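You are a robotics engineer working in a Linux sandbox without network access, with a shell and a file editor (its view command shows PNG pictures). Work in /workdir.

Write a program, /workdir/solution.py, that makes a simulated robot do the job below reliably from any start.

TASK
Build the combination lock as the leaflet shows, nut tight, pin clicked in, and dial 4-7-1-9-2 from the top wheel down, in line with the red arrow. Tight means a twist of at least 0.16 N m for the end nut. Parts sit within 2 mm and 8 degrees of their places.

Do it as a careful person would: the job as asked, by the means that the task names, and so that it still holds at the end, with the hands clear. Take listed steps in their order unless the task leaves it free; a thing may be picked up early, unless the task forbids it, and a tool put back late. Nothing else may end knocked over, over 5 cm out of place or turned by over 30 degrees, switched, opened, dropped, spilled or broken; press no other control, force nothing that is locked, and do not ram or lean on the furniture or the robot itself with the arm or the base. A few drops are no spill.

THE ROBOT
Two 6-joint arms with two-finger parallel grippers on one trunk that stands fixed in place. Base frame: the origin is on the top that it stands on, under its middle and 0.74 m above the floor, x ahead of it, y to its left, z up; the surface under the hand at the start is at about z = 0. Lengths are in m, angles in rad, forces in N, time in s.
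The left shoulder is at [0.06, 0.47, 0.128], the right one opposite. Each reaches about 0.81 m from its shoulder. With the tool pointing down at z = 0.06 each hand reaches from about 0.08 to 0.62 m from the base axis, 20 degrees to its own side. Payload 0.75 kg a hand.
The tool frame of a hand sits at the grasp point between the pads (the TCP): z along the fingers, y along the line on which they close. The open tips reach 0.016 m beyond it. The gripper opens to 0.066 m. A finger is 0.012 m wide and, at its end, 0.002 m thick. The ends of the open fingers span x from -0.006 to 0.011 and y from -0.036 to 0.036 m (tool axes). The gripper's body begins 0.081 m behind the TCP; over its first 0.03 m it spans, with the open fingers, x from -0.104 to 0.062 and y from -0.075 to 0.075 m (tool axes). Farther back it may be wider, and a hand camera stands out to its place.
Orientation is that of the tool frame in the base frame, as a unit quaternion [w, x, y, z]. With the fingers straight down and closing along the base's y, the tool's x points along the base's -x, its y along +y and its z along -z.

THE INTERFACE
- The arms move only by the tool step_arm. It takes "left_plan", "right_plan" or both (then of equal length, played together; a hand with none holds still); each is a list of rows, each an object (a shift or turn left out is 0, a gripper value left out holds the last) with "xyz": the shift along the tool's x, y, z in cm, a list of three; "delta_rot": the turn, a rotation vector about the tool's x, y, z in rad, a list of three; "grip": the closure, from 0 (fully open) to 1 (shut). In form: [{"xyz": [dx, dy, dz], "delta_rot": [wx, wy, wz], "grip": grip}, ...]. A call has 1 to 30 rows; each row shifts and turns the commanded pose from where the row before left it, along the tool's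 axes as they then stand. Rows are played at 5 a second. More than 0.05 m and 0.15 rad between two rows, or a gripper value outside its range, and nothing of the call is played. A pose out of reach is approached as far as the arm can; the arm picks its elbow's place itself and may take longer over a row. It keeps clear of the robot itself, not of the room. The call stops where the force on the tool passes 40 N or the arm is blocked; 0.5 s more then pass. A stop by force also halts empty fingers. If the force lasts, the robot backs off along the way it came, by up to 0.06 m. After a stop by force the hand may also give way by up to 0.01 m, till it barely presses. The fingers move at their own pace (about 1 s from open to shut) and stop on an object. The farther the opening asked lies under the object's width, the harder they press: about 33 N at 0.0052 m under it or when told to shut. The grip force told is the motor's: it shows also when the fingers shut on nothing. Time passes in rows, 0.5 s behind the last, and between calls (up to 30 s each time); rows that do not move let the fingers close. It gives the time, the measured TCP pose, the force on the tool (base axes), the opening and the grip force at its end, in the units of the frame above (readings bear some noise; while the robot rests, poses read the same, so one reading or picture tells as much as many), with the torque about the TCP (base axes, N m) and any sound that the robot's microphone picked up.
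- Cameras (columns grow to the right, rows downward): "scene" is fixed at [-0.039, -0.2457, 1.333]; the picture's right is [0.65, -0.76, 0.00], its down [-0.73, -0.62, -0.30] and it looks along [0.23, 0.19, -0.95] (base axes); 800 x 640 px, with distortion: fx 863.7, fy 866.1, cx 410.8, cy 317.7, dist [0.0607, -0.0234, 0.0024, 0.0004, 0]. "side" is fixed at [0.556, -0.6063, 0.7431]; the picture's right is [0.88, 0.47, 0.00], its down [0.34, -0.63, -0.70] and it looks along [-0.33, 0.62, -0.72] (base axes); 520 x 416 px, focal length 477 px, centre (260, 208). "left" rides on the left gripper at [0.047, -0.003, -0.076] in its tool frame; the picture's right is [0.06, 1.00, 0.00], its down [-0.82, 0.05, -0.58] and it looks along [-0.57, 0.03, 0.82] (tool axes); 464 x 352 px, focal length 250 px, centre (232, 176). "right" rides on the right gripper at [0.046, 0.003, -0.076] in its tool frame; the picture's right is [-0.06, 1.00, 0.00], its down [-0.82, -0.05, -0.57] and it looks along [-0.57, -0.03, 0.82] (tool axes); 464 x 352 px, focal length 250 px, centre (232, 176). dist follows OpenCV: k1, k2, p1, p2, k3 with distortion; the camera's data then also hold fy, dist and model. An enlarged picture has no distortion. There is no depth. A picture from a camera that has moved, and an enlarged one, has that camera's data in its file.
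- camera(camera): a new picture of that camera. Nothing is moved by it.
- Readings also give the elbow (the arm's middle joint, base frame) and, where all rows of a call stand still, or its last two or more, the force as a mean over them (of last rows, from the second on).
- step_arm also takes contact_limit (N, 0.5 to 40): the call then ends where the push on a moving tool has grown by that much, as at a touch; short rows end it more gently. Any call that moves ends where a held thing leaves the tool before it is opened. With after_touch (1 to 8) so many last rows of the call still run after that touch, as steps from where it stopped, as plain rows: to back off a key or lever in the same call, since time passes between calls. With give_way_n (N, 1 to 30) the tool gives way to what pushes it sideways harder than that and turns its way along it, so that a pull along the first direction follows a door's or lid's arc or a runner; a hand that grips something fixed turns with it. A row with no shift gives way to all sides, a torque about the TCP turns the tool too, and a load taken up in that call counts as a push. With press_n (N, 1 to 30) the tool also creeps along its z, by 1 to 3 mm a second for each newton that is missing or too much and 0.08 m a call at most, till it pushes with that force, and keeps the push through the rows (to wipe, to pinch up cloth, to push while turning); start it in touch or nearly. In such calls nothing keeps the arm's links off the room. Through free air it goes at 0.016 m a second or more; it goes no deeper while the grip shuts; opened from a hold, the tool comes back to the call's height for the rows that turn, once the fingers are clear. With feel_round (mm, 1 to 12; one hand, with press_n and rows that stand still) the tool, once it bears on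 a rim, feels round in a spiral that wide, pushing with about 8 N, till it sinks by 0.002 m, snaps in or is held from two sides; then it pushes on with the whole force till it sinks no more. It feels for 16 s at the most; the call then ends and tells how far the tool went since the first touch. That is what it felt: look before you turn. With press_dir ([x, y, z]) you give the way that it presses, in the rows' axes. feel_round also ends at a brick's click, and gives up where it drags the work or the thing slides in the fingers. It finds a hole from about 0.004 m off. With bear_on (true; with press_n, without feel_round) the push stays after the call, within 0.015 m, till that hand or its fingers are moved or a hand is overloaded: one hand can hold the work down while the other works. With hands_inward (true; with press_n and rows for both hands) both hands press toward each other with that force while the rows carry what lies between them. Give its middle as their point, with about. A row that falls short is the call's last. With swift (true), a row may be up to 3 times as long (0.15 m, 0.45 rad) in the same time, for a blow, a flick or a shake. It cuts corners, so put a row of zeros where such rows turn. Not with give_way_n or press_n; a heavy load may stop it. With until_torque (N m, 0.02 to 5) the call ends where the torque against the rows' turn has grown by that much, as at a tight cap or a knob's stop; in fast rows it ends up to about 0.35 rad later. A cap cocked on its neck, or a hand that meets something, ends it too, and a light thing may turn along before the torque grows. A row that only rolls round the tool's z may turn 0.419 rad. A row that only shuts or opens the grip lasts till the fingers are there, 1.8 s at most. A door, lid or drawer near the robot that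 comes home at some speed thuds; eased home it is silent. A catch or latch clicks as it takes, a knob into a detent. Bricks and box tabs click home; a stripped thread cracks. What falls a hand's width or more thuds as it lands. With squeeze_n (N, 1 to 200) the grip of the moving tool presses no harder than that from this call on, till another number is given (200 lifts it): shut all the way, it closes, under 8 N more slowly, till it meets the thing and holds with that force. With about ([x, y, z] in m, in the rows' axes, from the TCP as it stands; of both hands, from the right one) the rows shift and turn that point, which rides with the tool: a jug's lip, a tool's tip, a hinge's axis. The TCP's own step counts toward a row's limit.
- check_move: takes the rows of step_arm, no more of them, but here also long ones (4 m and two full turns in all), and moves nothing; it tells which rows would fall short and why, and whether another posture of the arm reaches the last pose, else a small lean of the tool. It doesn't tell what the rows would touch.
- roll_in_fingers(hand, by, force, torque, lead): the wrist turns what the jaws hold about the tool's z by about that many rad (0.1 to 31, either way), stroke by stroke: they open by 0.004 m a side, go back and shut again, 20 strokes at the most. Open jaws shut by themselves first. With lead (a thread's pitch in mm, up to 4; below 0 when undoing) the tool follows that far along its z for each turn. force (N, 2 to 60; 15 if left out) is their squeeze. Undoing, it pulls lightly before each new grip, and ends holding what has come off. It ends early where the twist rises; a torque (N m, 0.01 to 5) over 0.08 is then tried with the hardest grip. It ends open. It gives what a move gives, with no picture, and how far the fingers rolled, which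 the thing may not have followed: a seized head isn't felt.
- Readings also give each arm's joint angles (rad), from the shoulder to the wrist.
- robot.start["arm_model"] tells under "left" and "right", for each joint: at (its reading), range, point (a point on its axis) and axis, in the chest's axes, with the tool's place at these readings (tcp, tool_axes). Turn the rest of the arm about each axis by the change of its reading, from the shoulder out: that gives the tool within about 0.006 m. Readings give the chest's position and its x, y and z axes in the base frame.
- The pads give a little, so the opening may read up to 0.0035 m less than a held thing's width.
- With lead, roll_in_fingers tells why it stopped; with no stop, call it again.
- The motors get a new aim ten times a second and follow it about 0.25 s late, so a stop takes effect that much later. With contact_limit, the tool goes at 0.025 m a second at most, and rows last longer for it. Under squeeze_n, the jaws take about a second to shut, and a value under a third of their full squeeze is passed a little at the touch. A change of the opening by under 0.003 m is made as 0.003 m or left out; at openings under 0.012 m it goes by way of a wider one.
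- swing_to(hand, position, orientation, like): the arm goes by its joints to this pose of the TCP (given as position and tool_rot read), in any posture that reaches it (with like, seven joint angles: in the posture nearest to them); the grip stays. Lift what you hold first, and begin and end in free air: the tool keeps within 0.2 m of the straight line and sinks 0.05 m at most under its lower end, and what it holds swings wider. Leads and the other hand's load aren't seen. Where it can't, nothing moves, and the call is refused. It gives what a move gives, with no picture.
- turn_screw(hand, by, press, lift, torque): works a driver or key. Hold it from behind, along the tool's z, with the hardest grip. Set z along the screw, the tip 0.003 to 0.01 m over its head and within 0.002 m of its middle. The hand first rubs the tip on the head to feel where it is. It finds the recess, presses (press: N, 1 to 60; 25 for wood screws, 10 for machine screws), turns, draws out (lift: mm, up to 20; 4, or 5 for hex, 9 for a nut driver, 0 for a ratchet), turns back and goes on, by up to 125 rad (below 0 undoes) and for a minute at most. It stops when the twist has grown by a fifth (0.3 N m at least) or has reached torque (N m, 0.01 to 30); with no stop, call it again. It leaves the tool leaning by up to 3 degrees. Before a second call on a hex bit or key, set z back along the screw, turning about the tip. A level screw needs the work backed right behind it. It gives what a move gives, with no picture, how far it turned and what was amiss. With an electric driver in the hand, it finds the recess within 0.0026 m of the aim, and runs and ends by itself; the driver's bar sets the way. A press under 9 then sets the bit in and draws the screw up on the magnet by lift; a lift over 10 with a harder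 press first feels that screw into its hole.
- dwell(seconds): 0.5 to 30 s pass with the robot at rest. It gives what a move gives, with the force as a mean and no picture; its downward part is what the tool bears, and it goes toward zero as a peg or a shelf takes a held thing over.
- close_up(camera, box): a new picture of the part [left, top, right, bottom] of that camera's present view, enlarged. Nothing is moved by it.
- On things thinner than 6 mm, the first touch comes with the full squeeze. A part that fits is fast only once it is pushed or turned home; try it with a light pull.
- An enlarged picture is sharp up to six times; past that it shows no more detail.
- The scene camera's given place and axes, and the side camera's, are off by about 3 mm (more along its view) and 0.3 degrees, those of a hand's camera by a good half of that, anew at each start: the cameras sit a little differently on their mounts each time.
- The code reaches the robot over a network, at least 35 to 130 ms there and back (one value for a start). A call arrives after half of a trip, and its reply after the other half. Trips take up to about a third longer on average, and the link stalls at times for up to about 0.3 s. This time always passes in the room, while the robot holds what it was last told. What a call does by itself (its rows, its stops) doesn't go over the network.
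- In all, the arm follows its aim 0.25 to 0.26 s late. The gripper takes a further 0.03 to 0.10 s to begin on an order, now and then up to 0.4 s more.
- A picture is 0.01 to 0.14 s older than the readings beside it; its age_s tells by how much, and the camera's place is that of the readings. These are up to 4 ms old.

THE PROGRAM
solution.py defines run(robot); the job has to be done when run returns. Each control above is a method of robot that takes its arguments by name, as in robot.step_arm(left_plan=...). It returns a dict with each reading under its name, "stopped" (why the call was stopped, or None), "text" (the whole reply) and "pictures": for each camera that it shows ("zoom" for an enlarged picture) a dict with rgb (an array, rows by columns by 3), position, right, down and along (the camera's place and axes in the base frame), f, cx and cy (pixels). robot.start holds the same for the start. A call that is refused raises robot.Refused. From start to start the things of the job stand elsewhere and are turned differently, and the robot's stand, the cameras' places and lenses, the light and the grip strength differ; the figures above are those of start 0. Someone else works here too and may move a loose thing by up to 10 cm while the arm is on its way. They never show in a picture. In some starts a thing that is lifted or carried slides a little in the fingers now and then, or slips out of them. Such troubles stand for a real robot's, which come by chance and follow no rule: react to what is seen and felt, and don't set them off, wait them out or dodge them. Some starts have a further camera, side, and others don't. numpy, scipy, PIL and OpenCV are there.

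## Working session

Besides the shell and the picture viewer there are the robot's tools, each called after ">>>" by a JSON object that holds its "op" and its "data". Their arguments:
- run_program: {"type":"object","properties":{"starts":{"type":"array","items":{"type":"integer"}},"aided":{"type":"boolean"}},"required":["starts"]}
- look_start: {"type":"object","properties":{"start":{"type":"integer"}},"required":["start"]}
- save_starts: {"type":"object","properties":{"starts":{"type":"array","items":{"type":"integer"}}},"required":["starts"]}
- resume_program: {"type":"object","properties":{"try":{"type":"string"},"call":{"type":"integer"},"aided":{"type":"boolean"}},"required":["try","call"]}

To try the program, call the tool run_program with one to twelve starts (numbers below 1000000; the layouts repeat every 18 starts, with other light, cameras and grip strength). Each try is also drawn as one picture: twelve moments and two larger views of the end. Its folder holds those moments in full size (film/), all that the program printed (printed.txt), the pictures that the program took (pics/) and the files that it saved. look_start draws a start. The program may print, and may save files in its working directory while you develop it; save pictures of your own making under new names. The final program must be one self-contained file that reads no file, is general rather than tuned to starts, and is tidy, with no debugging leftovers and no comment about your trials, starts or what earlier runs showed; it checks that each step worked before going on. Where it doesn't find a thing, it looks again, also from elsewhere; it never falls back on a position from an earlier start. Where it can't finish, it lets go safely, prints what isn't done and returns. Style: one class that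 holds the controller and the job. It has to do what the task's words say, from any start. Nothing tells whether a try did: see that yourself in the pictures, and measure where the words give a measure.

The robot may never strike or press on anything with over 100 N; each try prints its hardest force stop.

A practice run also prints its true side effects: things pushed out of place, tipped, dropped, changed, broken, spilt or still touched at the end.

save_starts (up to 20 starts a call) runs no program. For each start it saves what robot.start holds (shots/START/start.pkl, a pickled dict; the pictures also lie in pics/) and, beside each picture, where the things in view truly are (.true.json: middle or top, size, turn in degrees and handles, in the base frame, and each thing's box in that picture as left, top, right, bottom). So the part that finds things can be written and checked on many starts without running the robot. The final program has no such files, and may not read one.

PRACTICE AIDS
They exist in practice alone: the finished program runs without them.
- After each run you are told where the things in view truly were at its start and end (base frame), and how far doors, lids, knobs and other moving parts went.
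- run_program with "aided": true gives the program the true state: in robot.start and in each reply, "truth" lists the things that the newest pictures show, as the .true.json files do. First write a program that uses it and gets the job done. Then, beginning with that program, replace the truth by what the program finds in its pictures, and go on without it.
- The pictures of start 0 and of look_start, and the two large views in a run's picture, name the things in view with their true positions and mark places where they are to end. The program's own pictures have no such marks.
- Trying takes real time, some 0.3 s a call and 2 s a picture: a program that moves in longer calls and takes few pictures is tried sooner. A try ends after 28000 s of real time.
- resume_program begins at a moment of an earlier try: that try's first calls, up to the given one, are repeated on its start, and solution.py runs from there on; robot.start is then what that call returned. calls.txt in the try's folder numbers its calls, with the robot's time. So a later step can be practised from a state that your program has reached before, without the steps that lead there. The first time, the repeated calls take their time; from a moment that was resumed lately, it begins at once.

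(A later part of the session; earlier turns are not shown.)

```bash
cd /workdir && cat src/35_digits.py && sed -n 1,300p src/40_class.py
```

```text
# ---------------------------------------------------------------- reading the wheels

CODE = (2, 9, 1, 7, 4)  # from the lowest wheel up
DIGIT_ANGLE, DIGIT_ROW = 36, 0.25


def stack_shape(eye):
    """The finished stack with its arrow; it has some play in its socket."""
    curves = [flanks(eye, 17, 44, 104, 24), circle(16.8, 104.7, 40), circle(17, 97.2, 40), circle(14.5, 115, 40),
              flanks(eye, 9, 117, 136, 8)] + [line(ARROW[k - 1], ARROW[k], 6) for k in range(3)]
    return np.vstack(curves), [tube(0, 16.5, 0, 104.4), tube(0, 14.2, 0, 114.7), tube(0, 8.7, 0, 137)]


def digit_band():
    """A wheel's face unrolled counterclockwise from the middle of its 0, a degree to a column."""
    band = np.zeros((34, 360), np.float32)
    for digit in range(10):
        glyph = cv2.putText(np.zeros((160, 160), np.uint8), str(digit), (20, 135), cv2.FONT_HERSHEY_SIMPLEX, 5, 255, 23)
        x, y, width, height = cv2.boundingRect(glyph)
        glyph = cv2.resize(glyph[y:y + height, x:x + width], (15, 26), interpolation=cv2.INTER_AREA) / 255
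        if digit == 1:
            glyph = np.pad(cv2.resize(glyph, (9, 26)), ((0, 0), (1, 5)))
            glyph[-4:, 1:] = 1
        band[4:30, np.arange(-7, 8) + DIGIT_ANGLE * digit] = glyph
    return band


def wheel_scores(view, frame, wheel):
    """How well a wheel's face fits each counterclockwise turn, in degrees, that would bring its digit to the arrow."""
    eye, slack = carry(invert(frame), view.frame[:3, 3]) / MM, 12
    degrees = int(np.degrees(np.arctan2(eye[1], eye[0]))) + np.arange(-60, 61)
    heights = SEATS[2 * wheel + 1] + 4.25 - (np.arange(34 + 2 * slack) - 16.5 - slack) * DIGIT_ROW
    out = np.c_[np.cos(np.radians(degrees)), np.sin(np.radians(degrees)), np.zeros(len(degrees))]
    pixels = project(view, carry(frame, (17 * out + heights[:, None, None] * Z_AXIS) * MM))
    facing = np.sum(unit(eye[:2] - 17 * out[:, :2]) * out[:, :2], 1)
    weight = (in_sight(view, pixels) * np.clip(2 * facing - 0.4, 0, 1)).astype(np.float32)

    def detail(strip):
        return cv2.GaussianBlur(strip, (0, 0), 1.0) - cv2.GaussianBlur(strip, (0, 0), 9, sigmaY=0.5)
    seen, band = detail(sample(view.tone, pixels).mean(2)), detail(np.tile(digit_band(), 3))[3:-3, 360:840]
    scores = []
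    for shift in range(2 * slack + 1):
        part, share = (layer[shift + 3:shift + 31] for layer in (seen, weight))
        power = cv2.matchTemplate(band * band, share, cv2.TM_CCORR) * np.sum(share * part * part)
        match = cv2.matchTemplate(band, share * part, cv2.TM_CCORR) / np.sqrt(np.maximum(power, 1e-3))
        scores.append(match[0] * min(share.mean() / 0.15, 1))
    return np.roll(np.max(scores, 0), 180 - degrees[0] - DIGIT_ANGLE * CODE[wheel])


def best_turn(scores):
    """The turn that the scores of some views speak for, or None where they leave doubt."""
    total = np.sum(scores, 0)
    best = np.argmax(total)
    rival = total[abs(wrap(np.arange(360) - best, 360)) > 18].max()
    return wrap(np.radians(best)) if total[best] - rival > 0.1 and total[best] > 0.55 * len(scores) else None


# ---------------------------------------------------------------- the controller and the job

TRAVEL_HEIGHT = 0.19
DEAD_BAND = np.array([5, 12, 5, 2.5, 1.3, 7]) * 1e-3
LEAST_STEP = np.array([5, 12, 5, 0, 0, 8]) * 1e-3
AWKWARD = 1.6
PECKS = [(0, 0, 0), (0, 0, 0), (0.9, 0, 0.03), (-0.9, 0, -0.03), (0, 1.2, 0.05), (0, -1.2, -0.05), (0, 0, 0),
         (1.6, 0.8, -0.02), (-1.6, -0.8, 0.02), (0, 0, 0.08), (0, 0, -0.08)]
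LOOSE_FIT = np.array([0.01, 0.01, 0.01, 0.08, 0.08, 0.2])
VIEW_NOISE = np.array([0.2 * MM] * 3 + [0.003] * 3)


class LockBuilder:
    def __init__(self, robot):
        self.robot = robot
        self.arms = [self.make_arm(name) for name in ("left", "right")]
        self.lock = self.leaflet = self.stand = None
        self.loose = []
        self.count = 0

    def make_arm(self, name):
        start = self.robot.start
        arm = Record(name=name, chain=make_chain(start["arm_model"][name], start["chest position"]),
                     errors=np.zeros(len(ERROR_SPREAD)), sag=np.zeros(6), sightings=[], held=None,
                     lock=None, knows_lock=False, parked=None, lens=make_view(start["pictures"][name]))
        self.note(arm, start)
        arm.aim, arm.mount = arm.read, invert(arm.read) @ arm.lens.frame
        return arm

    # ------------------------------------------------------------ moving an arm

    def note(self, arm, reply):
        w, x, y, z = reply[arm.name + "_tool_rot"]
        arm.read = pose(reply[arm.name + "_position"], Rotation.from_quat([x, y, z, w]).as_matrix())
        arm.joints = np.array(reply[arm.name + "_joint angles"])[arm.chain.used]
        arm.gap = reply[arm.name + "_finger_gap"] / MM
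        arm.force = np.array(reply[arm.name + "_contact_force"])

    def tool(self, arm, read=None):
        """Where the tool, or a frame that rides with it, truly is."""
        correction = forward(arm.chain, arm.joints, arm.errors)[0] @ invert(forward(arm.chain, arm.joints)[0])
        return correction @ (arm.read if read is None else read)

    def play(self, arm, frames, opening=None, **options):
        """Commands the tool through frames; tells whether it went without a stop."""
        arm.parked = None
        for first in range(0, len(frames), 30):
            rows = plan_rows(arm.aim, frames[first:first + 30])
            if opening is not None:
                rows[0]["grip"] = float(np.clip(1 - opening / FULL_OPENING, 0, 1))
            reply = self.robot.step_arm(**{arm.name + "_plan": rows}, **options)
            self.note(arm, reply)
            arm.aim = frames[first + len(rows) - 1]
            if reply["stopped"] or any("out of reach" in key for key in reply) or "press_n" in options:
                arm.aim, arm.sag = arm.read, np.zeros(6)
                return False
        return True

    def grip(self, arm, opening):
        self.play(arm, [arm.aim], opening)

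    def drive(self, arm, path, opening=None, **options):
        """Leads the joints along path; their aims run ahead by what weight and friction take."""
        start, way, aims = arm.joints, np.zeros(6), []
        for before, joints in zip([start] + path, path):
            way = np.where(abs(joints - before) > 2e-4, np.sign(joints - before), way)
            aims.append(joints + arm.sag + way * DEAD_BAND)
        if not self.play(arm, [forward(arm.chain, aim)[0] for aim in aims], opening, **options):
            return False
        lead = aims[-1] - arm.joints
        moved = (abs(arm.joints - start) > 0.0015) & (way != 0)
        sag = np.where(moved, lead - way * DEAD_BAND, np.clip(arm.sag, lead - DEAD_BAND, lead + DEAD_BAND))
        arm.sag = np.clip(arm.sag + (0.5 if len(path) < 6 else 0.8) * (sag - arm.sag), -0.06, 0.06)
        return True

    def steer(self, arm, goal, pace=0.015, **options):
        """One straight move to goal; stiff joints that would barely move rest, and the wrist makes up for them."""
        here, residue = self.tool(arm), invert(forward(arm.chain, arm.joints)[0]) @ arm.read
        path = [arm.joints]
        for frame in straight(here, offset(goal, here), pace):
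            path.append(inverse(arm.chain, frame @ invert(residue), path[-1], arm.errors))
            if path[-1] is None:
                return False
        change = path[-1] - arm.joints
        tool, jacobian = forward(arm.chain, path[-1], arm.errors)
        climbing = abs(goal[2, 3] - here[2, 3]) > 1.5 * MM
        resting = (abs(change) < LEAST_STEP) & ~(climbing & (abs(jacobian[2] * change) > 0.9 * MM))
        point = [0, 0, TIP * MM] if arm.held is None else arm.held.frame[:3, 3]
        jacobian[:3] += np.cross(jacobian[3:].T, tool[:3, :3] @ point).T
        jacobian *= np.array([1, 1, 0.3, 0.02, 0.02, 0.05])[:, None]
        instead = -change * resting
        instead[~resting] = np.linalg.lstsq(jacobian[:, ~resting], -jacobian @ instead, rcond=None)[0]
        return self.drive(arm, [joints + instead * k / (len(path) - 1) for k, joints in enumerate(path)][1:], **options)

    def settle(self, arm, goal, within=0.6 * MM, tries=6):
        """Brings the tool sideways onto goal, at the height that it has."""
        for _ in range(tries):
            miss = self.miss(arm, goal)
            if np.linalg.norm(miss[:2]) < within and abs(miss[3:]).max() < 0.025:
                return True
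            self.steer(arm, lift(goal, -miss[2]))
        return False

    def miss(self, arm, goal):
        """What lies between the tool and goal, at the held part or else at the fingertips."""
        point = pose([0, 0, TIP * MM] if arm.held is None else arm.held.frame[:3, 3])
        return offset(goal @ point, self.tool(arm) @ point)

    def lower(self, arm, goal, stride=0.012):
        """Goes down to goal until it is there or is held up; gives the height left."""
        height, lag, sag = -self.miss(arm, goal)[2], 0.0, arm.sag
        while height > 1.6 * MM and lag < 4.5 * MM:
            step = min(stride, height)
            if not self.steer(arm, lift(goal, height - step), pace=stride / 2):
                break
            before, height = height, -self.miss(arm, goal)[2]
            if before - height > 0.5 * step:
                lag, sag = 0.0, arm.sag
            else:
                lag += step - (before - height)
        arm.sag = sag
        return -self.miss(arm, goal)[2]

    def rise(self, arm, height):
        """Goes straight up by at least height, as far as the arm reaches."""
        start = self.tool(arm)
        for _ in range(3):
            extra = height + 3 * MM
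            while extra > 4 * MM and stretch(arm.chain, lift(start, extra)) > 0.985:
                extra -= 3 * MM
            self.steer(arm, lift(start, extra), pace=0.012)
            if self.tool(arm)[2, 3] > start[2, 3] + min(height, extra - 3 * MM) - 2 * MM:
                break

    # ------------------------------------------------------------ keeping clear

    def obstacles(self, arm, but=None):
        """What a hand must keep clear of, as balls; the wall that the leaflet leans on is a huge one."""
        top = 143 if self.count == len(STACK) else SPINDLE_TOP
        wide = SEATS[min(self.count, 11)] + (8 if self.count > 11 else 0)
        groups = [(np.eye(4), [(x, y, z, 25) for x in (-20, 20) for y in (-20, 20) for z in (10, 40)])]
        if arm.lock is not None:
            groups.append((arm.lock, [(0, 0, z, 18 if z < wide else 9) for z in np.arange(top - 7, 20, -6)]
                           + [(x, y, 10, 13) for x in (-12, 12) for y in (-12, 12)]
                           + [(x, y, 4, 9) for x in (-27, -9, 9, 27) for y in (-45, -27, -9, 9, 27, 45)]))
        if self.leaflet is not None:
            groups.append((self.leaflet, [(193 * s, y, 265 * s, 8) for s in np.linspace(0, 1, 17)
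                                          for y in np.linspace(-210, 210, 22)]))
            groups.append((upright(carry(self.leaflet, [0.185, 0, 0]), yaw_of(self.lock)), [(5e4, 0, 0, 5e4)]))
        if self.stand is not None:
            groups.append((self.stand, [(x, y, 18, 17) for x in (-17, 0, 17) for y in (-17, 0, 17)]))
        for part in self.loose:
            if part is not but:
                ring = [(12 * np.cos(a), 12 * np.sin(a), 4, 6) for a in np.arange(8) * np.pi / 4]
                groups.append((part.frame, [(0, 0, z, 10) for z in (45, 55, 67)] if part.kind == "pin" else ring))
        return np.vstack([np.c_[carry(frame, MM * np.array(balls)[:, :3]), MM * np.array(balls)[:, 3]]
                          for frame, balls in groups])

    def outline_boxes(self, arm):
        middles, halves = hand_boxes(arm.gap)
        if arm.held is None:
            return middles, halves
        part = PARTS[arm.held.kind]
        return (np.vstack([middles, carry(arm.held.frame, [0, 0, part.height / 2 * MM])]),
                np.vstack([halves, MM * np.array([part.radius, part.radius, part.height / 2])]))

    def raised(self, arm, tool, radius):
        """The joints for a high, upright pose in the direction of tool, no farther out than radius."""
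        out = tool[:2, 3] - arm.chain.shoulder[:2]
        spot = np.r_[arm.chain.shoulder[:2] + unit(out) * min(np.linalg.norm(out), radius), TRAVEL_HEIGHT]
        heading = np.arctan2(-tool[0, 1], tool[1, 1])
        for share in (1.0, 0.8):
            yaw = bearing(arm.chain, spot) + share * wrap(heading - bearing(arm.chain, spot))
            joints = posture(arm.chain, tool_pose(spot, yaw, 0), arm.errors)
            if joints is not None:
                return joints
        return None

    def route(self, arm, stations):
        """Joint readings, one for each row, through stations."""
        path = [arm.joints]
        for station in stations:
            start = path[-1]
            sweep = np.linalg.norm(forward(arm.chain, (start + station) / 2)[1][:3] @ (station - start))
            turning = np.linalg.norm(forward(arm.chain, (start + station) / 2)[1][3:] @ (station - start))
            count = int(np.ceil(max(sweep / 0.03, turning / 0.1, abs(station - start).max() / 0.13, 1)))
            path += [start + (station - start) * (k + 1) / count for k in range(count)]
        return path[1:]

    def allowed(self, arm, frames):
        every = -(-len(frames) // 29)
        rows = plan_rows(arm.aim, frames[::-every][::-1])
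        return "every row is in reach" in self.robot.check_move(**{arm.name + "_plan": rows})["text"]

    def travel(self, arm, goal, opening=None):
        """Goes through free air to goal, by the shortest of a few ways that keeps clear; tells whether it did."""
        end, here = posture(arm.chain, goal, arm.errors), self.tool(arm)
        if end is None:
            return False
        boxes, balls = self.outline_boxes(arm), self.obstacles(arm)
        wanted = min(0.02, clearance(here, boxes, balls) - 2 * MM, clearance(goal, boxes, balls) - 2 * MM)
        floor = min(here[2, 3], goal[2, 3]) - 5 * MM
        over = [posture(arm.chain, lift(frame, 0.04), arm.errors) if stretch(arm.chain, lift(frame, 0.04)) < 0.975
                else None for frame in (here, goal)]
        ways = [[], over] + [[over[0], self.raised(arm, here, radius), self.raised(arm, goal, radius), over[1]]
                             for radius in (0.48, 0.38, 0.28)]
        options = []
        for rank, way in enumerate(ways):
            path = self.route(arm, [station for station in way if station is not None] + [end])
            tools = [forward(arm.chain, joints, arm.errors)[0] for joints in path]
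            room = min(clearance(tool, boxes, balls) for tool in tools)
            lack = max(wanted - room, floor - min(tool[2, 3] for tool in tools), 0)
            options.append((lack, rank, room, path))
        for _, _, room, path in sorted(options, key=lambda option: option[:2]):
            frames = [forward(arm.chain, joints)[0] for joints in path]
            if room > min(wanted, 0) and self.allowed(arm, frames):
                return self.drive(arm, [(arm.joints + path[0]) / 2] + path + path[-1:], opening)
        return False

    def park(self, arm, swing=0.45):
        """Folds the arm back beside its shoulder, turned outward by swing."""
        if arm.parked == swing:
            return
        directions = [swing * np.sign(arm.chain.shoulder[1])]
        if self.leaflet is None:
            directions.insert(0, bearing(arm.chain, arm.read[:3, 3]))
        for direction in directions:
            spot = arm.chain.shoulder[:2] + 0.2 * np.array([np.cos(direction), np.sin(direction)])
            if not self.travel(arm, tool_pose(np.r_[spot, 0.23], direction, 0)):
                raise RuntimeError("the %s arm finds no free way back" % arm.name)
        arm.parked = swing

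    def make_room(self, arm):
        for other in self.arms:
            if other is not arm and other.parked is None:
                self.park(other)

    # ------------------------------------------------------------ hand cameras and what they teach about the arm

    def look(self, arm, target, extent):
        """A hand's picture of what lies within extent of target; the fingers are masked."""
        arm.lens.frame = self.tool(arm, arm.read @ arm.mount) @ nudge(np.eye(4), arm.errors[12:])
        depth = carry(invert(arm.lens.frame), target)[2]
        half = arm.lens.size / 2 * np.clip(extent / depth * arm.lens.focal[1] / (arm.lens.size[1] / 2), 0.25, 1)
        middle = np.clip(project(arm.lens, target), half, arm.lens.size - half)
        box = np.r_[middle - half, middle + half].round().tolist()
        view = make_view(self.robot.close_up(camera=arm.name, box=box)["pictures"]["zoom"])
        arm.read = view.frame @ invert(arm.mount)
        view.joints, view.mount = arm.joints, invert(forward(arm.chain, arm.joints)[0]) @ view.frame
        self.place_view(arm, view)
        for side in (1, -1):
            hide(view, carry(view.tool, finger_corners(arm.gap, side)))
        return view

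    def place_view(self, arm, view):
        camera = forward(arm.chain, view.joints, arm.errors)[0] @ view.mount
        view.frame, view.tool = camera @ nudge(np.eye(4), arm.errors[12:]), camera @ invert(arm.mount)

    def learn(self, arm, view, fit, truth, spread):
        """Takes in that the thing of fit is at truth ("lock", "tool" or a pose) and refits the arm's errors."""
        local = invert(view.frame) @ fit.frame
        noise = fit.covariance + np.diag(VIEW_NOISE ** 2 + np.square(spread))
        arm.sightings.append(Record(joints=view.joints, mount=view.mount, local=local, truth=truth,
                                    weight=np.linalg.inv(noise)))
        prior = np.r_[ERROR_SPREAD, 0.002, 0.002, 0.03] ** -2
        for sweep in range(3):
            drift = np.zeros(3) if arm.lock is None else offset(arm.lock, self.lock)[[0, 1, 5]]
            information, pull = np.diag(prior), -prior * np.r_[arm.errors, drift]
            for sighting in arm.sightings:
                miss, rows = self.explain(arm, sighting)
                fresh = sweep == 0 and sighting is arm.sightings[-1] and len(arm.sightings) < 8
                trust = 1 if fresh else 1 / (1 + miss @ sighting.weight @ miss / 30)
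                information += trust * rows.T @ sighting.weight @ rows
                pull += trust * rows.T @ sighting.weight @ miss
            step = np.linalg.solve(information, pull)
            arm.errors = arm.errors + step[:-3]
            if arm.lock is not None:
                arm.lock = nudge(arm.lock, np.r_[step[-3:-1], 0, 0, 0, step[-1]])
        self.place_view(arm, view)
        return view.frame @ local

    def explain(self, arm, sighting):
        """How far a sighting is from the truth, and how that changes with the errors and the lock's place."""
        tool, jacobian = forward(arm.chain, sighting.joints, arm.errors)
        camera = tool @ sighting.mount @ nudge(np.eye(4), arm.errors[12:])
        seen, axes = camera @ sighting.local, camera[:3, :3]
        rows = np.zeros((6, len(arm.errors) + 3))
        rows[:3, 12:15], rows[3:, 15:18] = axes, axes
        rows[:3, 15:18] = np.cross(axes.T, seen[:3, 3] - camera[:3, 3]).T
        if isinstance(sighting.truth, str) and sighting.truth == "tool":
            return offset(tool @ sighting.mount @ invert(arm.mount), seen), rows
        rows[:, :6] = jacobian
        rows[:3, :6] += np.cross(jacobian[3:].T, seen[:3, 3] - tool[:3, 3]).T
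        rows[:, 6:9] = rows[:, [1, 2, 4]] * jacobian[2, [1, 2, 4]]
        rows[:3, 9:12] = np.eye(3)
        if isinstance(sighting.truth, str):
            rows[[0, 1, 5], [18, 19, 20]] = -1
            return offset(arm.lock, seen), rows
```

```bash
cd /workdir && sed -n 300,600p src/40_class.py
```

```text
            return offset(arm.lock, seen), rows
        return offset(sighting.truth, seen), rows

    def sight_fingers(self, arm):
        view = self.look(arm, carry(self.tool(arm), [0, 0, 0]), 0.06)
        view.free[:] = 1
        shape = fingers_shape(arm.gap)
        start, _ = search_shape(view, shape, [view.tool], 0.005, 1)
        fit = fit_shape([view], shape, start, [0.003] * 3 + [0.004] * 3, view.tool)
        if fit.support > 0.5:
            self.learn(arm, view, fit, "tool", [0.3 * MM] * 3 + [0.01] * 3)

    def hide_held(self, arm, view):
        if arm.held is not None:
            part = PARTS[arm.held.kind]
            for radius, z0, z1 in ((9, 48, 75), (3.5, 0, 48)) if arm.held.kind == "pin" else ((part.radius, 0, part.height),):
                rims = np.vstack([circle(radius, z0, 16), circle(radius, z1, 16)])
                hide(view, carry(view.tool @ arm.held.frame, rims[:, :3]))

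    def sight_lock(self, arm, view, reach=0.0):
        """Finds the lock in a hand's view; gives its pose as that view shows it, or None."""
        shape, start = lock_shape(self.count), arm.lock
        if reach:
            guesses = [nudge(start, np.r_[0, 0, z, 0, 0, yaw]) for z in np.linspace(-reach, reach, 7) / 2
                       for yaw in np.linspace(-3 * reach, 3 * reach, 7)]
            start, _ = search_shape(view, shape, guesses, reach, 3)
        fit = fit_shape([view], shape, start, LOOSE_FIT, widths=(10, 8, 6, 5, 4, 3, 2, 2) if reach else (6, 4, 3, 2, 2))
        if fit.support < 0.55 or fit.count < 30:
            return None
        seen = self.learn(arm, view, fit, "lock", np.zeros(6))
        return fit_shape([view], shape, seen, [0.6 * MM] * 3 + [0.004] * 3, arm.lock, (3, 2, 2)).frame

    def visit_lock(self, arm, yaw, lean, back, height):
        """Brings the hand over the lock, leaning it farther where the arm is too short."""
        facing = bearing(arm.chain, arm.lock[:3, 3])
        for more in (0, 0.15, 0.3, 0.45, 0.6):
            heading = facing + yaw * np.sign(facing) * (1 - more)
            spot = arm.lock[:3, 3] + [-back * np.cos(heading), -back * np.sin(heading), height]
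            goal = tool_pose(spot, heading, lean - more)
            if stretch(arm.chain, goal) < 0.97:
                return self.travel(arm, goal)
        return False

    def learn_lock(self, arm):
        """Looks at the lock from several sides, which tells the arm's errors."""
        seen, extra = 0, 0.03 * (self.count == len(STACK))
        for yaw, lean, back, height in ((0, -0.25, 0.03, 0.17), (-0.9, -0.1, 0.015, 0.145), (0.6, -0.2, 0.015, 0.145),
                                        (0, -0.7, 0.04, 0.13), (-0.4, 0, 0.0, 0.135), (0.3, -0.4, 0.05, 0.15)):
            if seen < 5 and self.visit_lock(arm, yaw, lean, back, height + extra):
                view = self.look(arm, carry(arm.lock, [0, 0, 0.05]), 0.09 if seen else 0.13)
                seen += self.sight_lock(arm, view, 0.012 if seen else 0.04) is not None
        if seen < 2:
            raise RuntimeError("the %s hand's camera does not find the lock" % arm.name)
        arm.knows_lock = True

    def sight_part(self, arm, part):
        """Finds a loose part from above it and notes its pose; tells whether it was there."""
        kind, reach = PARTS[part.kind], 0.035 if len(arm.sightings) < 3 else 0.02
        view = self.look(arm, carry(part.frame, [0, 0, 0.8 * kind.height * MM]), reach + 0.025)
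        yaws = np.arange(12) * np.pi / 12 if part.kind == "hub" else [0]
        guesses = [nudge(part.frame, np.r_[0, 0, z, 0, 0, yaw]) for yaw in yaws for z in np.linspace(-reach, reach, 5) / 2.5]
        start, _ = search_shape(view, kind.shape, guesses, reach)
        fit = fit_shape([view], kind.shape, start, LOOSE_FIT)
        if fit.support < 0.6:
            return False
        level = part.frame[2, 3]
        truth = upright(np.r_[part.frame[:2, 3], level], yaw_of(fit.frame))
        place = 0.003 if part.surveyed else 0.1
        seen = self.learn(arm, view, fit, truth, [place, place, 0.2 * MM, 0.004, 0.004, 1])
        flat = upright(np.r_[seen[:2, 3], level], yaw_of(seen))
        part.frame = fit_shape([view], kind.shape, seen, [0.01, 0.01, 0.5 * MM, 0.005, 0.005, 0.2], flat, (3, 2, 2)).frame
        part.frame = upright(np.r_[part.frame[:2, 3], level], yaw_of(part.frame))
        part.surveyed = False
        return True

    def sight_held(self, arm, view=None):
        """Measures how the part sits in the fingers; tells whether it is there."""
        kind = PARTS[arm.held.kind]
        if abs(arm.gap - kind.width) > 4.5:
            return False
        if view is None:
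            middle = carry(self.tool(arm) @ arm.held.frame, [0, 0, kind.height / 2 * MM])
            view = self.look(arm, middle, 0.035 if arm.held.kind != "pin" else 0.05)
        axes = np.kron(np.eye(2), view.tool[:3, :3])
        spread = axes @ np.diag(np.square([0.003, 0.7 * MM, 0.003, 0.015, 0.08, 0.1])) @ axes.T
        known, shape = view.tool @ arm.held.frame, kind.shape
        place = carry(invert(arm.lock), known[:3, 3]) / MM
        on_spindle = np.hypot(*place[:2]) < 8 and place[2] < SPINDLE_TOP - 9
        if on_spindle:
            shape = threaded(shape, place[2])
        fit = fit_shape([view], shape, known, spread)
        if fit.support < (0.45 if on_spindle else 0.7):
            guesses = [nudge(known, axes @ np.r_[0, 0, z, 0, tilt, 0]) for z in (-0.004, 0, 0.004) for tilt in (-0.3, 0, 0.3)]
            start, _ = search_shape(view, shape, guesses, 0.012)
            other = fit_shape([view], shape, start, 4 * spread)
            fit = other if other.support > fit.support + 0.05 else fit
        if fit.support < (0.4 if on_spindle else 0.5):
            return False
        arm.held.frame = invert(view.tool) @ fit.frame
        return True

    # ------------------------------------------------------------ picking and placing

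    def grasp_pose(self, part, yaw, lean):
        tips = (PARTS[part.kind].tips + 5 * abs(np.sin(lean))) * MM
        return tool_pose(carry(part.frame, [0, 0, tips]), yaw, lean, 0.5 if part.kind == "nut" else PAD_X)

    def strain(self, arm, tool, above=0.04):
        """How awkward a pose is for the arm; infinite where it is out of reach."""
        need = max(stretch(arm.chain, tool), stretch(arm.chain, lift(tool, above)))
        twist = abs(wrap(np.arctan2(-tool[0, 1], tool[1, 1]) - bearing(arm.chain, tool[:3, 3])))
        if need > 0.975 or need < 0.3 or twist > 2.8:
            return np.inf
        return 30 * max(need - 0.93, 0) + 0.08 * twist ** 2

    def mounting_turn(self, arm, hold):
        """The best turn of a part held so about the lock's axis, and how awkward mounting it then is."""
        turns = [0, np.pi] if STACK[self.count] == "hub" else np.arange(24) * np.pi / 12
        options = []
        for angle in turns:
            tool = arm.lock @ upright([0, 0, (SPINDLE_TOP + 4) * MM], angle) @ invert(hold)
            aside = wrap(np.arctan2(-tool[0, 1], tool[1, 1]) - 0.8 * bearing(arm.chain, arm.lock[:3, 3]))
            options.append((self.strain(arm, tool, 0.012) + 0.5 * aside ** 2, angle))
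        return min(options)[::-1]

    def plan_grasp(self, arm, part, to_mount):
        """The best way for arm to take part: its cost and the tool's pose, or None."""
        boxes, balls, options = hand_boxes(PARTS[part.kind].opening), self.obstacles(arm, but=part), []
        for lean in PARTS[part.kind].leans if to_mount else (-0.35, -0.55, -0.75, -0.17, 0.0):
            mounting = None
            for yaw in np.arange(36) * np.pi / 18:
                tool = self.grasp_pose(part, yaw, lean)
                cost = self.strain(arm, tool, 0.06 if part.kind == "pin" else 0.04)
                if not np.isfinite(cost):
                    continue
                if to_mount and (mounting is None or part.kind == "hub"):
                    mounting = self.mounting_turn(arm, invert(tool) @ part.frame)[1]
                cost += mounting + 2 * abs(lean) if to_mount else 4 * abs(lean + 0.4)
                if np.isfinite(cost):
                    room = min(clearance(lift(tool, height), boxes, balls) for height in (0, 0.02, 0.04))
                    if room > 2 * MM:
                        options.append((cost + 150 * max(0.012 - room, 0), tool))
        for cost, tool in sorted(options, key=lambda option: option[0]):
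            if posture(arm.chain, tool, arm.errors) is not None:
                return Record(cost=cost, tool=tool, arm=arm, part=part)
        return None

    def best_grasp(self, kind, to_mount):
        plans = [self.plan_grasp(arm, part, to_mount) for arm in self.arms for part in self.loose if part.kind == kind]
        return min((plan for plan in plans if plan is not None), key=lambda plan: plan.cost, default=None)

    def pick(self, arm, part, to_mount):
        """Takes a loose part and lifts it; tells whether the hand holds it."""
        kind = PARTS[part.kind]
        for _ in range(3):
            plan = self.plan_grasp(arm, part, to_mount)
            hover = 0.06 if len(arm.sightings) < 3 else 0.035
            while plan is not None and stretch(arm.chain, lift(plan.tool, hover)) > 0.975:
                hover -= 0.004
            if plan is None or not self.travel(arm, lift(plan.tool, hover), kind.opening + 8):
                return False
            planned, practised = part.frame, len(arm.sightings) > 2
            if not self.sight_part(arm, part):
                return False
            change = offset(part.frame, planned)
            turned = part.kind == "hub" and to_mount and abs(wrap(change[5], np.pi)) > 0.3
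            if practised and np.linalg.norm(change[:2]) < 0.012 and not turned:
                break
        goal = nudge(plan.tool, np.r_[change[:2], 0, 0, 0, 0])
        self.steer(arm, lift(goal, 0.016), opening=kind.opening)
        self.settle(arm, goal, 1.2 * MM)
        if self.lower(arm, lift(goal, -0.6 * MM), 0.009) > 0.004:
            self.rise(arm, 0.03)
            return False
        self.grip(arm, 0)
        arm.held = Record(kind=part.kind, frame=invert(self.tool(arm)) @ part.frame)
        arm.held.frame[1, 3] = 0
        self.loose = [other for other in self.loose if other is not part]
        self.rise(arm, 0.045 if part.kind == "pin" else 0.035)
        return self.sight_held(arm)

    def let_go(self, arm, rise):
        self.grip(arm, PARTS[arm.held.kind].opening)
        arm.held = None
        self.rise(arm, rise)

    def free_spot(self, arm):
        """Where arm can lay down what it holds so that it is best mounted from there: the part's pose, or None."""
        balls, boxes, options = self.obstacles(arm), hand_boxes(PARTS[arm.held.kind].opening), []
        low = balls[balls[:, 2] < 0.1]
        nearer = min(self.arms, key=lambda other: np.linalg.norm(other.chain.shoulder - self.lock[:3, 3]))
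        for spot in (np.array([x, y, 0]) for x in np.arange(0.08, 0.5, 0.02) for y in np.arange(-0.3, 0.31, 0.02)):
            room = np.min(np.linalg.norm(low[:, :2] - spot[:2], axis=1) - low[:, 3])
            ahead = upright(spot, yaw_of(tool_pose(spot, bearing(arm.chain, spot), 0) @ arm.held.frame))
            cost = (self.strain(nearer, tool_pose(spot, bearing(nearer.chain, spot), 0), 0.06)
                    + self.strain(arm, ahead @ invert(arm.held.frame)) + 40 * max(0.07 - room, 0))
            if room > 0.033 and np.isfinite(cost):
                options.append((cost + 0.5 * np.linalg.norm(spot - self.lock[:3, 3]), ahead))
        found = []
        for cost, ahead in sorted(options, key=lambda option: option[0])[:25]:
            for frame in (ahead @ upright([0, 0, 0], angle) for angle in (0, 0.4, -0.4, 0.8, -0.8)):
                tool = frame @ invert(arm.held.frame)
                if (np.isfinite(self.strain(arm, tool)) and posture(arm.chain, tool, arm.errors) is not None
                        and min(clearance(lift(tool, height), boxes, balls) for height in (0, 0.02, 0.04)) > 0.012):
                    plan = self.plan_grasp(nearer, Record(kind=arm.held.kind, frame=frame), True)
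                    found += [(cost + plan.cost, frame)] if plan is not None else []
                    break
            if len(found) == 5:
                break
        return min(found, key=lambda option: option[0], default=(0, None))[1]

    def lay_down(self, arm):
        """Lays the held ring on a free spot of the table; tells whether it did."""
        spot = self.free_spot(arm)
        if spot is None or not self.travel(arm, lift(spot, 0.03) @ invert(arm.held.frame)) or not self.sight_held(arm):
            return False
        goal = spot @ invert(arm.held.frame)
        self.lower(arm, lift(goal, 0.004))
        self.lower(arm, lift(goal, -0.007), 0.005)
        there = self.tool(arm) @ arm.held.frame
        self.loose.append(Record(kind=arm.held.kind, frame=upright(np.r_[there[:2, 3], 0], yaw_of(there)), surveyed=False))
        self.let_go(arm, 0.035)
        return True

    def fetch(self, kind):
        """Gets a part into a hand that can mount it, by way of a free spot if need be; gives that arm, or None."""
        plan = self.best_grasp(kind, True)
        if kind != "pin" and (plan is None or plan.cost > AWKWARD):
            relay = self.best_grasp(kind, False)
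            if relay is not None:
                self.make_room(relay.arm)
                if not (self.pick(relay.arm, relay.part, False) and self.lay_down(relay.arm)):
                    return None
                plan = self.best_grasp(kind, True)
        if plan is None:
            return None
        self.make_room(plan.arm)
        if not plan.arm.knows_lock:
            self.learn_lock(plan.arm)
        return plan.arm if self.pick(plan.arm, plan.part, True) else None

    # ------------------------------------------------------------ building

    def aim_at_lock(self, arm, angle, height):
        """Looks at the held part and the lock; gives the tool's pose for the part at height on the spindle."""
        view = self.look(arm, carry(arm.lock, [0, 0, 0.06]), 0.065)
        if not self.sight_held(arm):
            return None
        self.hide_held(arm, view)
        lock = self.sight_lock(arm, view)
        return (arm.lock if lock is None else lock) @ upright([0, 0, height * MM], angle) @ invert(arm.held.frame)

    def pass_rim(self, arm, angle, rim, depth):
        """Gets the held part past an edge at height rim by depth (mm), feeling for the way with small offsets."""
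        for x, y, twist in PECKS:
            goal = self.aim_at_lock(arm, angle + twist * (arm.held.kind == "hub"), rim)
            if goal is None:
                return False
            goal = nudge(goal, np.r_[arm.lock[:3, :3] @ [x * MM, y * MM, 0], 0, 0, 0])
            self.settle(arm, goal, 1.5 * MM)
            self.lower(arm, lift(goal, 3.5 * MM))
            self.settle(arm, goal, 0.7 * MM, 4)
            if self.lower(arm, lift(goal, -depth * MM), 0.005) < (depth - 3.5) * MM:
                return True
            self.rise(arm, 7 * MM)
        return False

    def thread_on(self, arm):
        """Puts the held ring on the spindle and carries it down to its seat; tells whether it sits there."""
        kind, seat = STACK[self.count], SEATS[self.count]
        angle, _ = self.mounting_turn(arm, arm.held.frame)
        if not self.travel(arm, arm.lock @ upright([0, 0, (SPINDLE_TOP + 14) * MM], angle) @ invert(arm.held.frame)):
            return False
        for rim in {"hub": [SPINDLE_TOP, 100], "wheel": [SPINDLE_TOP, seat + 9], "collar": [SPINDLE_TOP]}[kind]:
            if not self.pass_rim(arm, angle, rim, 7):
                return False
        here = self.tool(arm)
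        goal = lift(here, seat * MM - (here @ arm.held.frame)[2, 3])
        for twist in (0, 0.02, -0.02, 0):
            if self.lower(arm, goal, 0.008) < 3 * MM:
                break
            self.rise(arm, 4 * MM)
            goal = self.aim_at_lock(arm, angle + twist, seat)
            if goal is None:
                return False
        self.let_go(arm, (SPINDLE_TOP + 8) * MM - (self.tool(arm) @ arm.held.frame)[2, 3])
        return True
```

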